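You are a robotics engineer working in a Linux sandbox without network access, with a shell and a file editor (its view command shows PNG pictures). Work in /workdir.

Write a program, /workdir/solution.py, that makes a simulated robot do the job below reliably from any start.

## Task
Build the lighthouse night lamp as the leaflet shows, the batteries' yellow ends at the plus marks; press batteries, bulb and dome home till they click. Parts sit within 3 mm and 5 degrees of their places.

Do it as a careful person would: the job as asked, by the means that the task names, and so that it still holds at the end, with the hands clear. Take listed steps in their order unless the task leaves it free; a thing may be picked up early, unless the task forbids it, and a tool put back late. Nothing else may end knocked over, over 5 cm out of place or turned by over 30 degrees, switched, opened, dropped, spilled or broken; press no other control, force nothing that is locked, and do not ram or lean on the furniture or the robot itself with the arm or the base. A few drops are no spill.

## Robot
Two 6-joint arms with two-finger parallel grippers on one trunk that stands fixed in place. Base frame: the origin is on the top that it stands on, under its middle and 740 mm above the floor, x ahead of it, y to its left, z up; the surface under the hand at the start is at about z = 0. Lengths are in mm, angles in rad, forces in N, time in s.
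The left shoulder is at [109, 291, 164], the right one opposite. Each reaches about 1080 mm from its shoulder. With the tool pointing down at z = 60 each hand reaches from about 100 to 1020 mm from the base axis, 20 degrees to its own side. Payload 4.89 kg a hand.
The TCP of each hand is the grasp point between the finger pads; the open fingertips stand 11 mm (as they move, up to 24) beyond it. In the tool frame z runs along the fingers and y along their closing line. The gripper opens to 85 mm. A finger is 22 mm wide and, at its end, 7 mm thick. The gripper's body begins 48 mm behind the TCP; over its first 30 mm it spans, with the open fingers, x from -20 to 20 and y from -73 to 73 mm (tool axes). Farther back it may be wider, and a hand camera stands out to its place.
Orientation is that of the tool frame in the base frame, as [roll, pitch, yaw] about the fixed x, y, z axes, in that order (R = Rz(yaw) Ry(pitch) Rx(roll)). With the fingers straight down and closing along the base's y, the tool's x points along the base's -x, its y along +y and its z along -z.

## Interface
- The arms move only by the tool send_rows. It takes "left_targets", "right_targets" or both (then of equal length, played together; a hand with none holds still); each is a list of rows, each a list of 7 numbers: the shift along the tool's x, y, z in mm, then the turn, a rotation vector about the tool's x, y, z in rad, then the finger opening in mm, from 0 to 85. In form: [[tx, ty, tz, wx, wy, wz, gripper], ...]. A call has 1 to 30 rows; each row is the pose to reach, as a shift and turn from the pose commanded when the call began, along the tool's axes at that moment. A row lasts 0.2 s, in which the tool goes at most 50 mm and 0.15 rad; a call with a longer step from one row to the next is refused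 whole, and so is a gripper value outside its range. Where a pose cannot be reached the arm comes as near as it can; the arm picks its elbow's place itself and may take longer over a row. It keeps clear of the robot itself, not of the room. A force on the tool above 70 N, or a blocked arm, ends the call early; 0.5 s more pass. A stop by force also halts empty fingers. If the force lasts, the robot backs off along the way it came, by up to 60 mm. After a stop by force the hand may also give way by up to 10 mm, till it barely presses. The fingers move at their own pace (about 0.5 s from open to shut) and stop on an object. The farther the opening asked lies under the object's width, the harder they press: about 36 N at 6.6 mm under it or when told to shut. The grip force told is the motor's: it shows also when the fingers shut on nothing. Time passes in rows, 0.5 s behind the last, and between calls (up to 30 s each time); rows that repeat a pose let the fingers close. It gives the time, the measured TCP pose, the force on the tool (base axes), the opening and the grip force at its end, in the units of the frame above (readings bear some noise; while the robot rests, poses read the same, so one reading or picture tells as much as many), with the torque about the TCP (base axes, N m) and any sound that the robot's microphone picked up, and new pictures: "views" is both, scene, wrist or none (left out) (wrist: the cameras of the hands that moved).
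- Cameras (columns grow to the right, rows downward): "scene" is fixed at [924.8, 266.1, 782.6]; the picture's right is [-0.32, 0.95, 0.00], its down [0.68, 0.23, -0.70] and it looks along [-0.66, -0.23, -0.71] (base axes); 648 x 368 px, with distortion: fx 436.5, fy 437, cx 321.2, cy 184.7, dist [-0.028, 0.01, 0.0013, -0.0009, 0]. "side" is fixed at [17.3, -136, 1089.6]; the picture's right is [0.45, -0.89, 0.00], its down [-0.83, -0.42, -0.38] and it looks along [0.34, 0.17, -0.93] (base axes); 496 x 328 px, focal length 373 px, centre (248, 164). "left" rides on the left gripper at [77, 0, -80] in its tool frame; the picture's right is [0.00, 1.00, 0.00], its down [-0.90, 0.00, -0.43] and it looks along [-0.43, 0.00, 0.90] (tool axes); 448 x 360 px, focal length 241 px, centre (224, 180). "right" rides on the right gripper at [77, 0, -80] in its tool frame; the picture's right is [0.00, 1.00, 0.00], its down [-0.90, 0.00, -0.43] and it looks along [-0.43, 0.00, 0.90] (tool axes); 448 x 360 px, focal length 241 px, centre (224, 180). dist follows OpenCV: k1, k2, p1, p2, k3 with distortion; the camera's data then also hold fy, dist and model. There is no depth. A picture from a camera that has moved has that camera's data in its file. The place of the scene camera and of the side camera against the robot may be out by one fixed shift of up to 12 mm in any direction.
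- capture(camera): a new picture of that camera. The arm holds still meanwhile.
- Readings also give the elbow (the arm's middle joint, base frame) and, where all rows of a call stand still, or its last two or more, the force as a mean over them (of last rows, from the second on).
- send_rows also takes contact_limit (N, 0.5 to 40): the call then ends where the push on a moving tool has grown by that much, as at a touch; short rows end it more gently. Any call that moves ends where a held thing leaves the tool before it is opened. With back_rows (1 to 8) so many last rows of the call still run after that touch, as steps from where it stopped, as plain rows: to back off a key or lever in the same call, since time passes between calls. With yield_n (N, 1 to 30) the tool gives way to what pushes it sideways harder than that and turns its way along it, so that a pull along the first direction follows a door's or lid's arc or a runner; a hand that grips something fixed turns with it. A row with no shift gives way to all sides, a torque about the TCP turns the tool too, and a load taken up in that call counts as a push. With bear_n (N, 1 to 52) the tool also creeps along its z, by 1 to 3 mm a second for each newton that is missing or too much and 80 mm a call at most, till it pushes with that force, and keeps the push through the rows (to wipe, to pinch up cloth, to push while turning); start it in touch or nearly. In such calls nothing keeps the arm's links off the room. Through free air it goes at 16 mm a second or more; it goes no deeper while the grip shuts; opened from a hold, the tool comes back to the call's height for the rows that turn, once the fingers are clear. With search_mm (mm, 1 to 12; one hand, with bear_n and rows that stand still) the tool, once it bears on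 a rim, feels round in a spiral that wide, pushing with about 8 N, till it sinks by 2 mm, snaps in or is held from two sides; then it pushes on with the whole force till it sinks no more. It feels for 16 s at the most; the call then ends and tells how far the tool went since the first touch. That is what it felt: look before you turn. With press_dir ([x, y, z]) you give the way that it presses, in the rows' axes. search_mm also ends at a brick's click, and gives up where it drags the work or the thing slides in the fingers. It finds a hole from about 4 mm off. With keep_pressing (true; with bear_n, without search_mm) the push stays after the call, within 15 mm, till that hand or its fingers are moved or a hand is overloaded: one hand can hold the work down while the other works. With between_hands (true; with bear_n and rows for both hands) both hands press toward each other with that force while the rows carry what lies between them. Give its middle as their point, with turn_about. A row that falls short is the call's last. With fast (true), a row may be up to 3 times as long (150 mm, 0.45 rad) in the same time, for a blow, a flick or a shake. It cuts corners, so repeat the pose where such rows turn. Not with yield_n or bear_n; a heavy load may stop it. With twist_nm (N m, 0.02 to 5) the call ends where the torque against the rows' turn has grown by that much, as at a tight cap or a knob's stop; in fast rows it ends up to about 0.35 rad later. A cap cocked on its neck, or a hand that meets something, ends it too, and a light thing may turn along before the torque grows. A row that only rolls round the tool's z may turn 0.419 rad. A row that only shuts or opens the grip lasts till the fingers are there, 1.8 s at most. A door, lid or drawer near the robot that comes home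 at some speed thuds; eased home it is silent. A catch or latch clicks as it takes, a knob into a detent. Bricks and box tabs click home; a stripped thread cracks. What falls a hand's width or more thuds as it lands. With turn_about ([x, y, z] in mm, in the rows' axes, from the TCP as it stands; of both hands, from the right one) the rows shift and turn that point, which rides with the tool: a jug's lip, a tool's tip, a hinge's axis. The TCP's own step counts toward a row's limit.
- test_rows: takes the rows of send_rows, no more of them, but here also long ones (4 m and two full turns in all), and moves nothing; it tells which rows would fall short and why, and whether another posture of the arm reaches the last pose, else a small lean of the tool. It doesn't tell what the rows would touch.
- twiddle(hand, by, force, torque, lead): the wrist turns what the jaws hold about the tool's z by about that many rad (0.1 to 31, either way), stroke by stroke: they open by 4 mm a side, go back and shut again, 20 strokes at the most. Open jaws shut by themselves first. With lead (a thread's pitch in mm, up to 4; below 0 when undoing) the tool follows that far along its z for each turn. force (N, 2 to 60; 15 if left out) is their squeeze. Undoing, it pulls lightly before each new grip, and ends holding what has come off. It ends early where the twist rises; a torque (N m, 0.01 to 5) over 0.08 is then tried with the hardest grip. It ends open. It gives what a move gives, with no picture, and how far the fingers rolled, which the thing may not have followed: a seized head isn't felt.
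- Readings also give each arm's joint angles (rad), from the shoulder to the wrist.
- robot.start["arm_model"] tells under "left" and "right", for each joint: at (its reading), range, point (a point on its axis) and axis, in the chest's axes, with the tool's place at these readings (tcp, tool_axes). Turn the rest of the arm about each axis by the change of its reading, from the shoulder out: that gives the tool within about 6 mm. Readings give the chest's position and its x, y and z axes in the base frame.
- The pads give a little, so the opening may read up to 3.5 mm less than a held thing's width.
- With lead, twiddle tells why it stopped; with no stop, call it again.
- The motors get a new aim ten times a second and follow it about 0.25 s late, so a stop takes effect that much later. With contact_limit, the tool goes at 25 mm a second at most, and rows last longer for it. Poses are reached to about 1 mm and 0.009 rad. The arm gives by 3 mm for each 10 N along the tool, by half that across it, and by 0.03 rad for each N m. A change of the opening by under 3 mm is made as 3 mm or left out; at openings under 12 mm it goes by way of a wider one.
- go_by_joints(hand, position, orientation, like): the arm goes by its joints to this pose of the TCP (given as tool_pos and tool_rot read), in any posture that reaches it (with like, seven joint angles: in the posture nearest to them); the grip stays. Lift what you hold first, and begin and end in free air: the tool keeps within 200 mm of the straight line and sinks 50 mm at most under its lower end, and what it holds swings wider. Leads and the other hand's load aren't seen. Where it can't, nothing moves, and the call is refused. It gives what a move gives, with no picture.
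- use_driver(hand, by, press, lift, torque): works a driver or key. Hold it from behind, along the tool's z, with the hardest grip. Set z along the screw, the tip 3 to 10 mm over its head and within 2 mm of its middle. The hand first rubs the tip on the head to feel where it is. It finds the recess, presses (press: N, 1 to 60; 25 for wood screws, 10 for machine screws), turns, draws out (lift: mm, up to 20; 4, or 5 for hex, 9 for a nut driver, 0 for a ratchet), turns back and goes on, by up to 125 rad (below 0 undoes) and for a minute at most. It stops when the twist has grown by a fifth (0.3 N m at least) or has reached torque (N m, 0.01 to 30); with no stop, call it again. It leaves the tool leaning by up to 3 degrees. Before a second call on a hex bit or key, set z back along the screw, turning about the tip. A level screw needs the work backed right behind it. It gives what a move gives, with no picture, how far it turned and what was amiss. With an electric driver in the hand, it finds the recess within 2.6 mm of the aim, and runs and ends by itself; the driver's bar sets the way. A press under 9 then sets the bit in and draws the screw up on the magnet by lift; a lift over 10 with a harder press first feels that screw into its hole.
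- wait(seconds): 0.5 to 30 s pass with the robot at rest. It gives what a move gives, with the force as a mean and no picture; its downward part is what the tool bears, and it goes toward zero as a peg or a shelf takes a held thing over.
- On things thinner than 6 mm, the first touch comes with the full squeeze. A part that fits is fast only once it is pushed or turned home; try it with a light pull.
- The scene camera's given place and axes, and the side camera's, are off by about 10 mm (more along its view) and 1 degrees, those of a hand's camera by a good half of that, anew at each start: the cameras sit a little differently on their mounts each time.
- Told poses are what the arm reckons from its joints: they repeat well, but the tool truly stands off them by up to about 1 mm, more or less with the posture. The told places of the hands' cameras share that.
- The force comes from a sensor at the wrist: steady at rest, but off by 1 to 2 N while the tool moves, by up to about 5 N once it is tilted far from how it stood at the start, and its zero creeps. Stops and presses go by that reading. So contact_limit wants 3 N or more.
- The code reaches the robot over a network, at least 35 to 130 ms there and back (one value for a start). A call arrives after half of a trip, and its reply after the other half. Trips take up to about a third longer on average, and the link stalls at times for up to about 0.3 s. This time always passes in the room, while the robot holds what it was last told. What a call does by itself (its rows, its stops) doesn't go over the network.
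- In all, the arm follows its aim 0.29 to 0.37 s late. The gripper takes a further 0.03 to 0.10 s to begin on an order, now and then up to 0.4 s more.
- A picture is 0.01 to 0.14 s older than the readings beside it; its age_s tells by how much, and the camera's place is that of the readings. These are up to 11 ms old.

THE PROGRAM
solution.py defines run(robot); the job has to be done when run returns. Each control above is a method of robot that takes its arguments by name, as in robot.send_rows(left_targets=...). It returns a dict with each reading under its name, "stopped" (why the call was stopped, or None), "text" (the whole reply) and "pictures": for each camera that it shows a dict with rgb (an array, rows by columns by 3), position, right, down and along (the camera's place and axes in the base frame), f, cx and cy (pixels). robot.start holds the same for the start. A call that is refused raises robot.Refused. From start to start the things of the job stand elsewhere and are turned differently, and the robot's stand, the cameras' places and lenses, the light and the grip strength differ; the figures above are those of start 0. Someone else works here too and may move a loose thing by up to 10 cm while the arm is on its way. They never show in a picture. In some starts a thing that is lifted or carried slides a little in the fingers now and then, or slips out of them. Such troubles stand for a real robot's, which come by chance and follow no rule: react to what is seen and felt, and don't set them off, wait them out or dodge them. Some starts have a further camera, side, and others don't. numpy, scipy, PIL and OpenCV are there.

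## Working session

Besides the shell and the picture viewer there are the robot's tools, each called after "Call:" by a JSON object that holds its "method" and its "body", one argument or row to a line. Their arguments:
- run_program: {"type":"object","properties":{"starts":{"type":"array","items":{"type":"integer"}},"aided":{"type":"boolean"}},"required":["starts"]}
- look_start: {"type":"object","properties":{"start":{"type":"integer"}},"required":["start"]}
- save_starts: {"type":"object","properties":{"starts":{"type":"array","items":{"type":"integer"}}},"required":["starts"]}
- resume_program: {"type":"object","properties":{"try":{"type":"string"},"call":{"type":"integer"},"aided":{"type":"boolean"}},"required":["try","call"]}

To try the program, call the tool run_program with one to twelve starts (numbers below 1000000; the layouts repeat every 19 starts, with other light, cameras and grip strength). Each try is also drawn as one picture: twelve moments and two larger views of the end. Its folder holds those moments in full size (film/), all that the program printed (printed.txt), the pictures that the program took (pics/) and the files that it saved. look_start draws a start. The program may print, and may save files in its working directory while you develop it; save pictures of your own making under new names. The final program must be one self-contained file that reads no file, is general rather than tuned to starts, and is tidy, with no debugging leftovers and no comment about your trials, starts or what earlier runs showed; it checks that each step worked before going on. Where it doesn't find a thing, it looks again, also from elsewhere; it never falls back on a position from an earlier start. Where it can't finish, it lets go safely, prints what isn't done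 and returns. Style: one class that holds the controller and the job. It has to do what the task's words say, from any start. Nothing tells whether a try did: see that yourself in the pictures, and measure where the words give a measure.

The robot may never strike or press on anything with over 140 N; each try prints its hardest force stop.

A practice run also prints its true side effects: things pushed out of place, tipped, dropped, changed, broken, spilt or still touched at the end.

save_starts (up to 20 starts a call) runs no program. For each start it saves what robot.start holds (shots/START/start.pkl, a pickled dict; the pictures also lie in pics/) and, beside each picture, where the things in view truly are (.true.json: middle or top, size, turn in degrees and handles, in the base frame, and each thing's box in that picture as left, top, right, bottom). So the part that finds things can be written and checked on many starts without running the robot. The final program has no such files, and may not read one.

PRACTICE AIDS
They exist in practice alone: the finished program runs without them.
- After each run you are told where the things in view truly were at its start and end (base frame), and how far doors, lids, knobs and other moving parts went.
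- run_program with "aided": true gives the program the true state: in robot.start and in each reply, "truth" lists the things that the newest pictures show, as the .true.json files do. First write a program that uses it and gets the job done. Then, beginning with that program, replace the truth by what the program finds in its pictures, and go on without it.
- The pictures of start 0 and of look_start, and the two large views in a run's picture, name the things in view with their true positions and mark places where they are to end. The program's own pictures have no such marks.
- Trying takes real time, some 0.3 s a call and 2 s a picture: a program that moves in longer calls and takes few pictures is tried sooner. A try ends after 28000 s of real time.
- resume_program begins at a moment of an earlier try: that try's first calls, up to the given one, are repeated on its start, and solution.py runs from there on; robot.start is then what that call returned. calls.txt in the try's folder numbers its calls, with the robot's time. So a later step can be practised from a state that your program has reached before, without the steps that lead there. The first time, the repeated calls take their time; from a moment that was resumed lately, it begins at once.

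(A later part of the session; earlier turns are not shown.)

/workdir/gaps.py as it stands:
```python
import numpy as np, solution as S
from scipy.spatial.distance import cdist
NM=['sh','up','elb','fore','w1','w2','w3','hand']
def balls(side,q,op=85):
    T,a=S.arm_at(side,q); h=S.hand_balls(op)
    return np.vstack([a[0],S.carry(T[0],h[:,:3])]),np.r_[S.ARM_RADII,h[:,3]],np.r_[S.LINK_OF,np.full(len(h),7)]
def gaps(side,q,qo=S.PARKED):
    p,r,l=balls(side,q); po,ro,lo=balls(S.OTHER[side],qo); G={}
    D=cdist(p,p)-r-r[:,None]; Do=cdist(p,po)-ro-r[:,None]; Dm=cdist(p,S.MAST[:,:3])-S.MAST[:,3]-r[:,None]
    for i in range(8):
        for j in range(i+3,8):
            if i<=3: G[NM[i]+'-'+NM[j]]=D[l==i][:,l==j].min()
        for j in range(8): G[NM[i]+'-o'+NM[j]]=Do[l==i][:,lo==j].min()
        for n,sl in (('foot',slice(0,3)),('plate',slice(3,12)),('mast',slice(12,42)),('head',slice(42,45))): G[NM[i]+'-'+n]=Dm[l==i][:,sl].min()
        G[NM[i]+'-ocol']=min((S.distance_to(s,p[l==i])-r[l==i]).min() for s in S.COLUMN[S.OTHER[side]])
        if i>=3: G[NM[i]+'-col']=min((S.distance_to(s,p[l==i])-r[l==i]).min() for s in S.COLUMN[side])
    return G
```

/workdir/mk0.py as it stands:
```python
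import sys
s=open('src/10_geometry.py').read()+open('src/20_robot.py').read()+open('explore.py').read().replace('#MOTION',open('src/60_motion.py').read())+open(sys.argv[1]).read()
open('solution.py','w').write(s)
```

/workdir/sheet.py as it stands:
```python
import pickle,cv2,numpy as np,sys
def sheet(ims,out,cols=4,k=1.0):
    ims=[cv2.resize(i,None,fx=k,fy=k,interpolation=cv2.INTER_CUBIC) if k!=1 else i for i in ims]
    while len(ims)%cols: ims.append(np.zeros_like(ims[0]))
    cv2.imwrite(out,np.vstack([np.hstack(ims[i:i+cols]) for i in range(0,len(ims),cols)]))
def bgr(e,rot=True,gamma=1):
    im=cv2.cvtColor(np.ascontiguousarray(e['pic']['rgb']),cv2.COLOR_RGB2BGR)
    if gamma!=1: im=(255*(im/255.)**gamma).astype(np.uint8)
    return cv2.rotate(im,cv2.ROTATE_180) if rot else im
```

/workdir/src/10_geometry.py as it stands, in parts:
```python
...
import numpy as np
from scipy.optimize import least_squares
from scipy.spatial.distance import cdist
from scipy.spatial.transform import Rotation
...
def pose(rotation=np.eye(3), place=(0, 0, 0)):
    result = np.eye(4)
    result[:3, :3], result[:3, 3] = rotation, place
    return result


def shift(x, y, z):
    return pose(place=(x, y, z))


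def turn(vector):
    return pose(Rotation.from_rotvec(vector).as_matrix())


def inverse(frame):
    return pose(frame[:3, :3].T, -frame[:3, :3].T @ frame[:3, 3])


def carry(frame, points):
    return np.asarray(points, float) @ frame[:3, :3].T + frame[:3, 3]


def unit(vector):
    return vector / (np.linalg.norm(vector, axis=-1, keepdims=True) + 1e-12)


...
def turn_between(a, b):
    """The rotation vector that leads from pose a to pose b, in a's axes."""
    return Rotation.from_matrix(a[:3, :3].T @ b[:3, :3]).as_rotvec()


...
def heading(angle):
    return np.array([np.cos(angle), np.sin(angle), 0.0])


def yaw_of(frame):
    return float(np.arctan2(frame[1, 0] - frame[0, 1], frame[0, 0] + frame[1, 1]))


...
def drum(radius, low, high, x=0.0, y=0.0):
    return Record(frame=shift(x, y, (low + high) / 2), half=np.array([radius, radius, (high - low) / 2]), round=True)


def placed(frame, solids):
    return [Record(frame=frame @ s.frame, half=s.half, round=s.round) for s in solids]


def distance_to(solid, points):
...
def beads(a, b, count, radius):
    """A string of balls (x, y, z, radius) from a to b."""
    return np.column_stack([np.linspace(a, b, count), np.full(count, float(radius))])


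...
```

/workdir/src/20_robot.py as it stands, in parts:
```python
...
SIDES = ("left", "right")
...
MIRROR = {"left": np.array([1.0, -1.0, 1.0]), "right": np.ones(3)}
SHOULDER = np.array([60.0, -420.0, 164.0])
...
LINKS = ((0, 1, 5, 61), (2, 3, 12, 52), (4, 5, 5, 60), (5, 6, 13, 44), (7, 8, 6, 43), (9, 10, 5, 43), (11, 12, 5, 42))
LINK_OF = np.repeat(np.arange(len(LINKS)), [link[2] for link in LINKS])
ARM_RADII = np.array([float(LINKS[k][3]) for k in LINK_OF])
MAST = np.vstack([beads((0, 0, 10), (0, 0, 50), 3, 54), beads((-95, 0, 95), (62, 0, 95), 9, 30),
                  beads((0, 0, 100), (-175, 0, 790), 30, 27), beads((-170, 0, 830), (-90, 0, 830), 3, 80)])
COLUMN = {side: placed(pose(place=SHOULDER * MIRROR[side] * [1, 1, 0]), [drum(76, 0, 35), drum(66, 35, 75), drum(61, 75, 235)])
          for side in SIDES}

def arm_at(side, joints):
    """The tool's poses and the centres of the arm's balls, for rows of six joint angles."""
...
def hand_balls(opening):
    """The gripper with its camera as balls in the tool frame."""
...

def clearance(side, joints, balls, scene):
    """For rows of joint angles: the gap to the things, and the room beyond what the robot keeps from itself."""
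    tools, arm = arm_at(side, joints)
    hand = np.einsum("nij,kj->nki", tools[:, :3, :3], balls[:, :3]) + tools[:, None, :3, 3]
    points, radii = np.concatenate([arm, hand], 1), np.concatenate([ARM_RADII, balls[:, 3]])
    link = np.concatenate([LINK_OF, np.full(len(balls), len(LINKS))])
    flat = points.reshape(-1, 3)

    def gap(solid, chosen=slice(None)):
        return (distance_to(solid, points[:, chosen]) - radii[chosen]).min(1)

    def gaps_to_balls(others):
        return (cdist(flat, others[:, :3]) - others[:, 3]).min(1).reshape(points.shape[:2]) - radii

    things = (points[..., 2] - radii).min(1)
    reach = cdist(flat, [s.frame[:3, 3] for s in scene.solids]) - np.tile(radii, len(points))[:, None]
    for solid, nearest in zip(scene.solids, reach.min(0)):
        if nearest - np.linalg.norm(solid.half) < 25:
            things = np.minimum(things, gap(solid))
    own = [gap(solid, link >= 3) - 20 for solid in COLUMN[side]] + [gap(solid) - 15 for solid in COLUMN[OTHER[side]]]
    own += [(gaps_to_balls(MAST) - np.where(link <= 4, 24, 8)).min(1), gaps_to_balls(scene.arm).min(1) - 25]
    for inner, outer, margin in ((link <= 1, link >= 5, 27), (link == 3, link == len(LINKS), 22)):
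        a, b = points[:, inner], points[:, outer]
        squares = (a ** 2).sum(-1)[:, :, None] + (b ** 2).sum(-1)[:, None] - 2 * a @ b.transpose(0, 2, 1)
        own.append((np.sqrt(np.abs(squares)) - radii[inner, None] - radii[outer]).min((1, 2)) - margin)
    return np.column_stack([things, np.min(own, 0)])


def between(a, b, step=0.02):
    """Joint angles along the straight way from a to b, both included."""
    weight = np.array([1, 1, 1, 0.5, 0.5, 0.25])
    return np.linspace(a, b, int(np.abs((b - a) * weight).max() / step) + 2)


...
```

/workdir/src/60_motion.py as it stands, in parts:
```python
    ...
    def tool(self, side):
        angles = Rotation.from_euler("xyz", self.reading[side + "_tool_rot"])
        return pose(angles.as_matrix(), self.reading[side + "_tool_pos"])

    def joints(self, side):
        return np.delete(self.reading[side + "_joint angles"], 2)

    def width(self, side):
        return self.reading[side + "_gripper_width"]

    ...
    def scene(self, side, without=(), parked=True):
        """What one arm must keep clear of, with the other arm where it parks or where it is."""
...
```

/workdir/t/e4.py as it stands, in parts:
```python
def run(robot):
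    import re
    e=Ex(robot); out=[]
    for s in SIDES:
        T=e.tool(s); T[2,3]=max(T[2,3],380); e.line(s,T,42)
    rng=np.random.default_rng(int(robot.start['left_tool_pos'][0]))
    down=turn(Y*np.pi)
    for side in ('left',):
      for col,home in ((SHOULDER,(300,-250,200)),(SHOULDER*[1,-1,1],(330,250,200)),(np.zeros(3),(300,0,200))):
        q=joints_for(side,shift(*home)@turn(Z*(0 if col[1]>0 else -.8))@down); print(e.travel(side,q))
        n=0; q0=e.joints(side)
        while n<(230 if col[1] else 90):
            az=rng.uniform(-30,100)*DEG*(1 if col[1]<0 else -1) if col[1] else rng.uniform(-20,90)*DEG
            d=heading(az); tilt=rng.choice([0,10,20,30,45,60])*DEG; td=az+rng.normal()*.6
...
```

View /workdir/v/a.png

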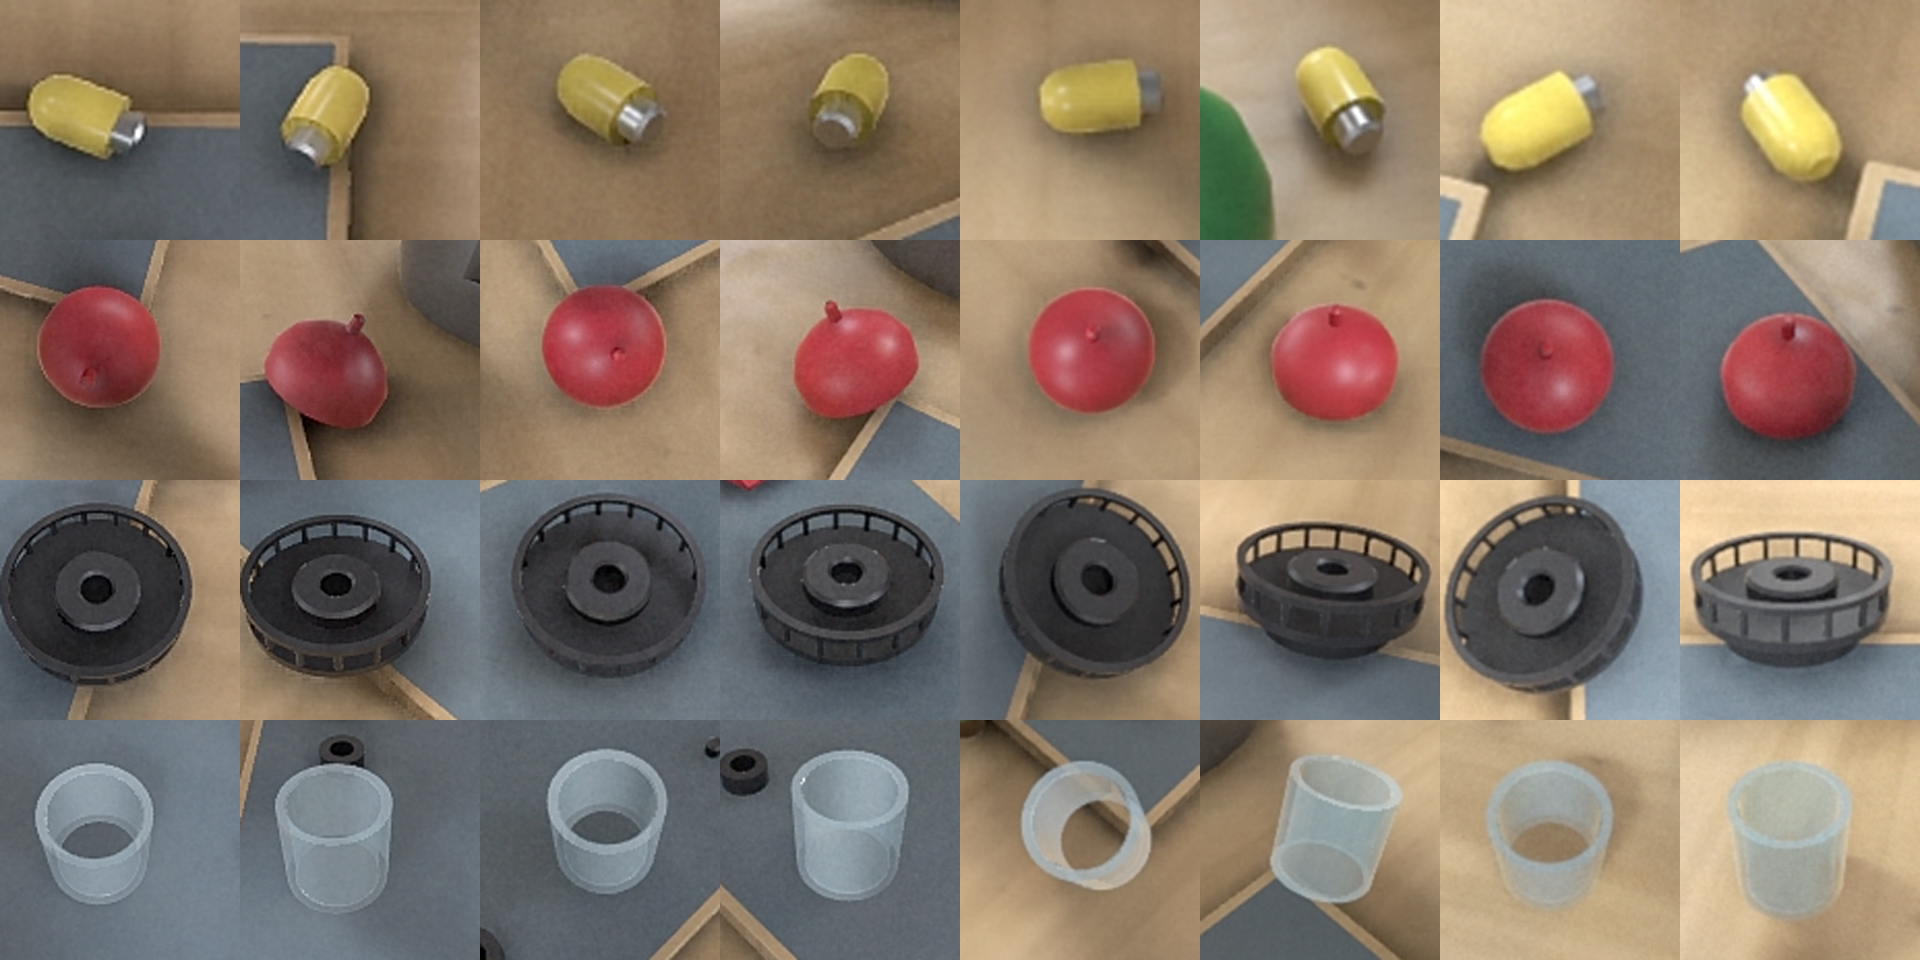

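```bash
cd /workdir && python3 - <<'E'
s=open('src/10_geometry.py').read()
s=s.replace("from scipy.optimize import least_squares\n","from scipy.spatial import ConvexHull\n")
s=s.replace('''def turn(vector):
    return pose(Rotation.from_rotvec(vector).as_matrix())''','''def turn(vector):
    return pose(cv2.Rodrigues(np.array(vector, float))[0])''')
open('src/10_geometry.py','w').write(s)
s=open('src/20_robot.py').read()
a=s.index('def clearance'); b=s.index('def between')
s=s[:a]+'''def clearance(side, joints, balls, scene):
    """For rows of joint angles: the gap to the things, and the room beyond what the robot keeps from itself."""
    tools, arm = arm_at(side, joints)
    hand = np.vstack([BERTH, balls])
    points = np.concatenate([arm, hand[:, :3] @ tools[:, :3, :3].transpose(0, 2, 1) + tools[:, None, :3, 3]], 1)
    radii = np.concatenate([ARM_RADII, hand[:, 3]])
    link = np.concatenate([LINK_OF, np.full(len(BERTH), len(LINKS)), np.full(len(balls), len(LINKS) + 1)])
    real, outline = link != len(LINKS), link <= len(LINKS)
    kept = radii + np.where(link < len(LINKS), 22, 0)

    def to_solid(solid, chosen, sizes):
        return (distance_to(solid, points[:, chosen]) - sizes[chosen]).min(1)

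    def to_balls(others, chosen, sizes):
        gaps = (cdist(points[:, chosen].reshape(-1, 3), others[:, :3]) - others[:, 3]).min(1)
        return (gaps.reshape(len(points), -1) - sizes[chosen]).min(1)

    things = [(points[:, real, 2] - radii[real]).min(1), to_balls(np.vstack([MAST, scene.arm]), real, radii) - 4]
    things += [to_solid(solid, real & (link >= 3), radii) for solid in COLUMN["left"] + COLUMN["right"]]
    reach = cdist(points.reshape(-1, 3), [s.frame[:3, 3] for s in scene.solids]) - np.tile(radii, len(points))[:, None]
    things += [to_solid(solid, real, radii) for solid, nearest in zip(scene.solids, reach.min(0))
               if nearest - np.linalg.norm(solid.half) < 25]
    own = [to_solid(solid, outline & (link >= 3), kept) for solid in COLUMN["left"] + COLUMN["right"]]
    own += [to_balls(MAST, link <= 4, kept) - 3, to_balls(scene.arm, outline, kept)]
    for inner, outer in ((link <= 1, outline & (link >= 5)), (link == 3, link == len(LINKS))):
        apart = np.linalg.norm(points[:, inner, None] - points[:, None, outer], axis=-1)
        own.append((apart - radii[inner, None] - kept[outer]).min((1, 2)))
    return np.column_stack([np.min(things, 0), np.min(own, 0)])


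'''+s[b:]
s=s.replace('''COLUMN = {side: placed(pose(place=SHOULDER * MIRROR[side] * [1, 1, 0]), [drum(76, 0, 35), drum(66, 35, 75), drum(61, 75, 235)])
          for side in SIDES}''','''COLUMN = {side: placed(pose(place=SHOULDER * MIRROR[side] * [1, 1, 0]), [drum(76, 0, 80), drum(60, 80, 228)])
          for side in SIDES}
# The robot keeps these balls round its hand off its own body.
BERTH = np.array([(0, 59, -62, 42), (0, -59, -62, 42), (0, 44, 0, 35), (0, -44, 0, 35), (70, 0, -105, 48), (-24, 0, -102, 54)], float)''')
open('src/20_robot.py','w').write(s)
E
python3 mk0.py t/e4.py; cat > tmp2.py <<'E'
from gaps import *
import pickle,glob,collections
O=sum([pickle.load(open(f,'rb')) for f in glob.glob('runs/011_*/probe.pkl')],[])
tools,arm=S.arm_at('right',S.PARKED); sc=S.Record(solids=[S.drum(1,0,1,900,900)],arm=np.column_stack([arm[0],S.ARM_RADII]))
C=collections.defaultdict(list)
for o in O:
    c=S.clearance('left',o['Q'],S.hand_balls(o['op']),sc)
    if o['first']: k=o['first']; C[(o['col'][1],'hit')].append((c[k,1]+c[k-1,1])/2) if c[k,0]>0 else None
    else: C[(o['col'][1],'free')].append(c[:,1].min())
for k,v in C.items(): print(k,len(v),np.round(np.percentile(v,[0,2,10,50,90,98,100])))
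E
python3 tmp2.py
cat > src/40_vision.py <<'E'


# ---------------------------------------------------------------------------- seeing


def likeness(colour, rgb):
    """How much pixels look like a colour: above 0 they pass for it, and 1 is a clear step."""
    red, green, blue = np.moveaxis(rgb, -1, 0) + 6
    total = red + green + blue
    if colour == "red":
        return ((red - green - 1.2 * np.maximum(green - blue, 0)) / total - 0.05) / 0.06
    if colour == "green":
        return ((green - np.maximum(red, blue)) / total - 0.01) / 0.04
    if colour == "yellow":
        return ((green - blue - 0.7 * np.maximum(red - green, 0)) / total - 0.085) / 0.05
    if colour == "blue":
        return ((blue - red) / total - 0.11) / 0.05
    if colour == "brown":
        return (red - blue) / total / 0.04
    tint = np.abs(red - blue) / total
    if colour == "white":
        return (np.log(blue / 70) - 2.5 * tint) / 0.15
    if colour == "glass":
        return (np.log(blue / 55) - 3.5 * np.abs(red - 0.9 * blue) / total) / 0.12
    if colour == "black":
        return (np.log(190 / np.maximum(red, blue)) - 1.5 * tint) / 0.15
    return (0.085 - tint) / 0.04


def ramp(values):
    return np.clip(0.5 + 0.5 * values, 0, 1)


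def project(view, points):
    """The pixels of points given in the camera's frame."""
    return points[:, :2] / np.maximum(points[:, 2:], 1) * view.focal + view.middle


def pixels_at(image, places):
    return cv2.remap(image, places.astype(np.float32), None, cv2.INTER_LINEAR, borderMode=cv2.BORDER_REPLICATE)


def cast(shape, origin, rays):
    """Where rays from one origin first meet a shape, in rays' lengths, and on which of its pieces."""
    if not len(shape.planes):
        return np.full(len(rays), np.inf), np.zeros(len(rays), int)
    slope = rays.astype(np.float32) @ shape.planes[:, :3].T
    reach = -(shape.planes @ np.append(origin, 1).astype(np.float32)) / np.where(slope == 0, 1e-9, slope)
    enter = np.maximum.reduceat(np.where(slope < 0, reach, -np.inf), shape.firsts, axis=1)
    leave = np.minimum.reduceat(np.where(slope < 0, np.inf, reach), shape.firsts, axis=1)
    enter[(enter > leave) | (leave < 0)] = np.inf
    return enter.min(1), shape.opaque[enter.argmin(1)]


def screened(view, points, others):
    """Which points of the base frame the robot or other things hide from a view."""
    eye = view.camera[:3, 3]
    rays = points - eye
    lengths = np.linalg.norm(rays, axis=1)
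    balls = view.balls[:, :3] - eye
    along = np.clip(unit(rays) @ balls.T, 0, lengths[:, None])
    hidden = ((balls ** 2).sum(1) - 2 * along * (unit(rays) @ balls.T) + along ** 2 < view.balls[:, 3] ** 2).any(1)
    for other in others:
        middle = carry(other.frame, other.shape.middle) - eye
        nearest = np.clip(rays @ middle / lengths ** 2, 0, 1)[:, None] * rays
        near = ~hidden & (np.linalg.norm(nearest - middle, axis=1) < other.shape.radius)
        if near.any():
            reach = cast(other.shape, carry(inverse(other.frame), eye), rays[near] @ other.frame[:3, :3])[0]
            hidden[near] = (1 - reach) * lengths[near] > 2.5
    return hidden


def outline(shape, frame, view, others):
    """Points on the edges that a shape shows in a view, or None if it shows too few."""
    local = inverse(view.camera) @ frame
    middle = carry(local, shape.middle)
    if middle[2] < 30:
        return None
    corners = carry(local, shape.points)
    flat = project(view, corners).astype(np.float32)
    step = np.clip(shape.radius * view.focal / middle[2] / 11, 2, 5)
    loops = [first + cv2.convexHull(flat[first:last], returnPoints=False)[:, 0] for first, last in shape.spans]
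    starts, ends = np.concatenate(loops), np.concatenate([np.roll(loop, -1) for loop in loops])
    sides = flat[ends] - flat[starts]
    lengths = np.minimum(np.linalg.norm(sides, axis=1), 900) * (np.minimum(corners[starts, 2], corners[ends, 2]) > 20)
    marks = np.arange(step / 2, lengths.sum(), step)
    side = np.minimum(np.searchsorted(np.cumsum(lengths), marks), len(lengths) - 1)
    share = ((np.cumsum(lengths)[side] - marks) / (lengths[side] + 1e-9))[:, None]
    points = shape.points[starts[side]] * share + shape.points[ends[side]] * (1 - share)
    piece = np.repeat(np.arange(len(loops)), [len(loop) for loop in loops])[side]
    normals = unit(sides[side] @ np.array([[0.0, -1.0], [1.0, 0.0]]))
    seen = carry(local, points)
    places = project(view, seen)
    beside = np.column_stack([(places + 0.6 * normals - view.middle) / view.focal, np.ones(len(places))])
    reach, behind = cast(shape, inverse(local)[:3, 3], beside @ local[:3, :3])
    open_to_view = reach > seen[:, 2] - 1.5
    keep = open_to_view & np.all((places > 4) & (places < np.array(view.image.shape[1::-1]) - 5), axis=1)
    if keep.sum() >= 8:
        keep[keep] = ~screened(view, carry(frame, points[keep]), others)
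    if keep.sum() < 8:
        return None
    inner, outer = shape.colours[piece], np.where(np.isfinite(reach), shape.colours[behind], "")
    hollow = shape.hollow[piece]
    weights = np.where((inner == outer) | shape.faint[piece], 0.3, 1.0)
    return Record(points=points[keep], places=places[keep], normals=(normals * np.where(hollow, -1, 1)[:, None])[keep],
                  inner=inner[keep], outer=outer[keep], weights=weights[keep], view=view,
                  share=weights[keep].sum() / weights[open_to_view].sum())


def match(edges, reach):
    """Looks across each edge for the step of colour that it should show, up to so many pixels off."""
    offsets = np.arange(-np.ceil(reach) - 3, np.ceil(reach) + 3.1, 0.5)
    strip = pixels_at(edges.view.image, edges.places[:, None] + offsets[:, None] * edges.normals[:, None])
    change = strip[:, 5:-3] - strip[:, 3:-5]
    light = change.mean(-1, keepdims=True)
    steps = np.sqrt(light[..., 0] ** 2 + 1.5 * ((change - light) ** 2).sum(-1)) / (strip[:, 4:-4].mean(-1) + 40)
    inside, outside, offsets = strip[:, 1:-7], strip[:, 7:-1], offsets[4:-4]
    fitting = np.ones_like(steps)
    for colour in set(edges.inner):
        chosen = edges.inner == colour
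        ours, theirs = likeness(colour, inside[chosen]), likeness(colour, outside[chosen])
        stands_out = ramp(2 * (ours - theirs) - 0.4)
        stands_out[(edges.outer[chosen] == colour) | (colour in ("grey", "brown"))] = 1
        fitting[chosen] = ramp(ours + 0.5) * stands_out
    before, here, after = steps[:, :-2], steps[:, 1:-1], steps[:, 2:]
    merit = (here >= before) * (here > after) * fitting[:, 1:-1] * here ** 2 / (here ** 2 + 0.035 ** 2)
    best = (merit * np.sqrt(here) * np.exp(-0.5 * (offsets[1:-1] / (0.8 * reach)) ** 2)).argmax(1)
    row = np.arange(len(best))
    a, b, c = before[row, best], here[row, best], after[row, best]
    edges.offsets = offsets[1:-1][best] + np.clip(0.25 * (c - a) / (2 * b - a - c + 1e-9), -0.3, 0.3)
    edges.merits = merit[row, best]
    edges.goals = edges.places + edges.offsets[:, None] * edges.normals
    return edges


def pulls(edges, frame, camera, reach):
    """Each edge's miss in pixels, its weight, and how the miss changes as the point moves (base axes)."""
    view, seen = edges.view, carry(inverse(camera) @ frame, edges.points)
    misses = ((project(view, seen) - edges.goals) * edges.normals).sum(1)
    slopes = np.column_stack([edges.normals, -(edges.normals * seen[:, :2]).sum(1) / seen[:, 2]]) * view.focal / seen[:, 2:]
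    weights = edges.weights * edges.merits / (1 + (misses / (0.3 + 0.35 * reach)) ** 2) ** 2 / (0.5 + 0.2 * reach) ** 2
    return misses, weights, slopes @ camera[:3, :3].T


def support(edges):
    """The share of the edges that lie on a fitting step of colour."""
    return float(edges.weights @ (edges.merits * np.exp(-0.5 * (edges.offsets / 0.9) ** 2)) / edges.weights.sum())


def fit(shape, frame, views, others, slack, reaches=(6, 3, 2), axes=np.eye(3)):
    """Moves a shape from a first guess till its edges lie on those of the pictures.

    slack tells how far the guess may be off, along and about the three axes.
    """
    frame, moved, stiffness = frame.copy(), np.zeros(6), np.diag(1 / np.square(slack))
    for reach in reaches:
        found = [match(edges, reach) for edges in (outline(shape, frame, view, others) for view in views) if edges]
        for _ in range(3 if found else 0):
            middle, lhs, rhs = carry(frame, shape.middle), stiffness.copy(), stiffness @ moved
            for edges in found:
                misses, weights, slopes = pulls(edges, frame, edges.view.camera, reach)
                rows = np.hstack([slopes @ axes, np.cross(carry(frame, edges.points) - middle, slopes) @ axes])
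                lhs, rhs = lhs + 0.5 * rows.T @ (rows * weights[:, None]), rhs + 0.5 * rows.T @ (weights * misses)
            change = -np.linalg.solve(lhs, rhs)
            moved += change
            frame = shift(*(middle + axes @ change[:3])) @ turn(axes @ change[3:]) @ shift(*-middle) @ frame
    return judge(shape, frame, views, others)


def judge(shape, frame, views, others):
    """A pose with how well the pictures bear it out (score) and how much of it they show (shown)."""
    found = [match(edges, 2) for edges in (outline(shape, frame, view, others) for view in views) if edges]
    shown = sum(edges.share for edges in found)
    score = sum(support(edges) * edges.share for edges in found) / max(shown, 0.4)
    return Record(frame=frame, score=score, shown=shown)


def mount_camera(shape, frame, views, lens, others, slack):
    """Fits a hand camera's mount together with the place and heading of a shape that stands level."""
    stiffness, moved = np.diag(1 / np.square([*slack, 12, 12, 15, 0.03, 0.03, 0.03])), np.zeros(9)
    for reach in (22, 16, 12, 8, 5, 3, 2, 2):
        for view in views:
            view.camera = view.tool @ lens
        found = [match(edges, reach) for edges in (outline(shape, frame, view, others) for view in views) if edges]
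        for _ in range(4):
            lhs, rhs = stiffness.copy(), stiffness @ moved
            for edges in found:
                camera, points = edges.view.tool @ lens, carry(frame, edges.points)
                misses, weights, slopes = pulls(edges, frame, camera, reach)
                rows = np.hstack([slopes[:, :2], np.cross(points - frame[:3, 3], slopes)[:, 2:], -slopes @ camera[:3, :3],
                                  -np.cross(points - camera[:3, 3], slopes) @ camera[:3, :3]])
                lhs, rhs = lhs + rows.T @ (rows * weights[:, None]), rhs + rows.T @ (weights * misses)
            change = -np.linalg.solve(lhs, rhs)
            moved += change
            frame = shift(change[0], change[1], 0) @ frame @ turn(Z * change[2])
            lens = lens @ shift(*change[3:6]) @ turn(change[6:])
    for view in views:
        view.camera = view.tool @ lens
    return frame, lens
E
cat > src/30_shapes.py <<'E'


# ---------------------------------------------------------------------------- what things look like


def piece(colour, points, clear=False, hollow=False, faint=False):
    """A convex piece. A clear one hides nothing; a hollow one has its colour round it; a faint one counts less."""
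    hull = ConvexHull(np.array(points, float))
    planes = hull.equations[np.unique(np.round(hull.equations, 3), axis=0, return_index=True)[1]]
    return Record(colour=colour, points=hull.points[hull.vertices], planes=planes, clear=clear, hollow=hollow, faint=faint)


def lathe(colour, profile, at=(0, 0), **traits):
    """A piece turned about z from a profile of (radius, height)."""
    count = 32 if max(r for r, _ in profile) > 10 else 16
    rim = np.array([heading(2 * np.pi * k / count) for k in range(count)]) * (1 + 3.3 / count ** 2)
    return piece(colour, np.vstack([rim * r + (*at, z) for r, z in profile]), **traits)


def disc(colour, radius, z, at=(0, 0), **traits):
    return lathe(colour, [(radius, z - 0.1), (radius, z + 0.1)], at, **traits)


def slab(colour, xs, ys, zs, frame=np.eye(4), **traits):
    return piece(colour, carry(frame, list(itertools.product(xs, ys, zs))), **traits)


def shape_of(pieces):
    points, opaque = np.vstack([p.points for p in pieces]), [k for k, p in enumerate(pieces) if not p.clear]
    ends, middle = np.cumsum([len(p.points) for p in pieces]), (points.min(0) + points.max(0)) / 2
    return Record(points=points, spans=list(zip([0, *ends[:-1]], ends)), middle=middle,
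                  radius=np.linalg.norm(points - middle, axis=1).max(), opaque=np.array(opaque, int),
                  planes=np.vstack([np.zeros((0, 4))] + [pieces[k].planes for k in opaque]).astype(np.float32),
                  firsts=np.cumsum([0] + [len(pieces[k].planes) for k in opaque[:-1]]),
                  colours=np.array([p.colour for p in pieces]), hollow=np.array([p.hollow for p in pieces]),
                  faint=np.array([p.faint for p in pieces]))
E
cat > vlib.py <<'E'
import pickle,glob,json,numpy as np,cv2
from sheet import sheet
import types
S=types.ModuleType('S'); exec(''.join(open(f).read() for f in sorted(glob.glob('src/[1-4]*.py'))),S.__dict__)
from scipy.spatial.transform import Rotation as Rot
def toolof(r,s): return S.pose(Rot.from_euler('xyz',r[s+'_tool_rot']).as_matrix(),r[s+'_tool_pos'])
def mkview(e,lens=None,gain=np.ones(3)):
    p,r,s=e['pic'],e['read'],e['cam']; T=toolof(r,s); B=[S.MAST]
    for k in S.SIDES:
        q=np.delete(r[k+'_joint angles'],2); B.append(np.column_stack([S.arm_at(k,q)[1][0],S.ARM_RADII])[:(len(S.ARM_RADII) if k!=s else 35)])
        c=S.SHOULDER*S.MIRROR[k]; B.append(S.beads((c[0],c[1],10),(c[0],c[1],170),7,70))
    h=S.hand_balls(r[s+'_gripper_width']); h=h[h[:,0]<30]; h=h[h[:,2]>-110]
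    B.append(np.column_stack([S.carry(T,h[:,:3]),h[:,3]+1.2]))
    return S.Record(image=cv2.GaussianBlur(p['rgb'].astype(np.float32),(0,0),.6)*np.float32(gain),raw=p['rgb'],tool=T,camera=T@(S.LENS if lens is None else lens),focal=p['f'],middle=np.array([p['cx']-.5,p['cy']-.5]),balls=np.vstack(B),side=s,name=e['name'])
def draw(shape,frame,v,others=(),size=400,margin=1.35,gamma=.8,label=None):
    c=S.carry(S.inverse(v.camera)@frame,shape.middle); m=S.project(v,c[None])[0]; r=min(shape.radius*v.focal/c[2]*margin,230); k=size/2/r
    A=np.array([[-k,0,size/2+k*m[0]],[0,-k,size/2+k*m[1]]])
    im=cv2.warpAffine(np.ascontiguousarray((255*(v.raw[...,::-1]/255.)**gamma).astype(np.uint8)),A,(size,size),flags=cv2.INTER_CUBIC)
    e=S.outline(shape,frame,v,others)
    if e:
        S.match(e,2)
        for p,o,me in zip(e.places,e.offsets,e.merits):
            q=A@np.r_[p,1]; cv2.circle(im,(int(q[0]*16),int(q[1]*16)),20,(0,255,0) if me*np.exp(-.5*(o/.9)**2)>.5 else (255,0,255),-1,cv2.LINE_AA,4)
        cv2.putText(im,f'{S.support(e):.2f} {e.share:.2f} {label or ""}',(3,14),0,.5,(0,0,0),2); cv2.putText(im,f'{S.support(e):.2f} {e.share:.2f} {label or ""}',(3,14),0,.5,(255,255,255))
    return im
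def truth(s):
    seen={}
    for f in sorted(glob.glob(f'shots/{s%19}/pics/*.true.json')):
        for t in json.load(open(f))['things']: seen[(t['name'],tuple(t['centre']))]=t
    return list(seen.values())
E
cat > tmp.py <<'E'
from vlib import *
import time
def marks():
    P=[]
    for y in (52.3,-22):
        P+=[S.slab('white',(-4,10),(y-2.2,y+2.2),(20,20.2)),S.slab('white',(69.7,83.7),(y-2.2,y+2.2),(20,20.2)),S.slab('white',(74.5,78.9),(y-7,y+7),(20,20.2))]
    return P
OUT=[(-56,71),(74,70),(110,28),(112,-50),(91,-73),(-20,-75),(-80,-58),(-106,-20),(-101,47)]
base=S.shape_of([S.slab('blue',(-125,125),(-85,85),(0,6)),S.piece('grey',[(x,y,z) for x,y in OUT for z in (6,20)]),S.lathe('grey',[(24.5,20),(24.5,26)],(-64,13)),S.disc('yellow',5,26,(-64,13))]+marks())
L=pickle.load(open('runs/010_start3/log.pkl','rb')); ims=[]
for s in S.SIDES:
    V=[mkview(e) for e in L if e['cam']==s and e['name'] in('cal','first')]
    t=time.time(); F,lens=S.mount_camera(base,S.shift(335,-30,9)@S.turn(-S.Z*np.pi/2),V,S.LENS,[],[20,20,.1])
    d=S.inverse(S.LENS)@lens; print(s,np.round(F[:3,3],2),np.degrees(S.yaw_of(F)),np.round(d[:3,3],1),np.round(S.turn_between(np.eye(4),d),4),time.time()-t)
    ims+=[draw(base,F,v,size=600,margin=1) for v in V[1:]]
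    p=L[0]['pic']; 
sheet(ims,'v/a.png',3)
e=L[0]; print(np.round(S.inverse(toolof(e['read'],'left'))@S.pose(np.column_stack([p['right'],p['down'],p['along']]),p['position']),3))
E
python3 tmp.py
```

```text
(np.float64(-420.0), 'hit') 291 [-22. -16. -10.  -3.   3.   8.  10.]
(np.float64(-420.0), 'free') 6 [11. 12. 17. 25. 37. 39. 39.]
(np.float64(420.0), 'free') 195 [-18. -12.  -5.  10.  15.  23.  55.]
(np.float64(420.0), 'hit') 190 [-21. -16. -12.  -2.   6.   9.  13.]
(np.float64(0.0), 'free') 94 [  8.  15.  29.  81. 130. 145. 158.]
(np.float64(0.0), 'hit') 1 [51. 51. 51. 51. 51. 51. 51.]
left [335.29 -30.08   9.  ] -90.04502147694281 [ 3.2 -5.3 -1.7] [-0.0057 -0.0045 -0.0149] 0.11872458457946777
right [335.58 -28.99   9.  ] -90.15023589004461 [ 3.7 -2.5 -5.3] [-0.0098  0.0003  0.0135] 0.11831474304199219
[[-1.0000e-03 -9.0300e-01 -4.3000e-01  7.6312e+01]
 [ 1.0000e+00 -1.0000e-03 -2.0000e-03  4.4000e-02]
 [ 1.0000e-03 -4.3000e-01  9.0300e-01 -7.9337e+01]
 [ 0.0000e+00  0.0000e+00  0.0000e+00  1.0000e+00]]
```

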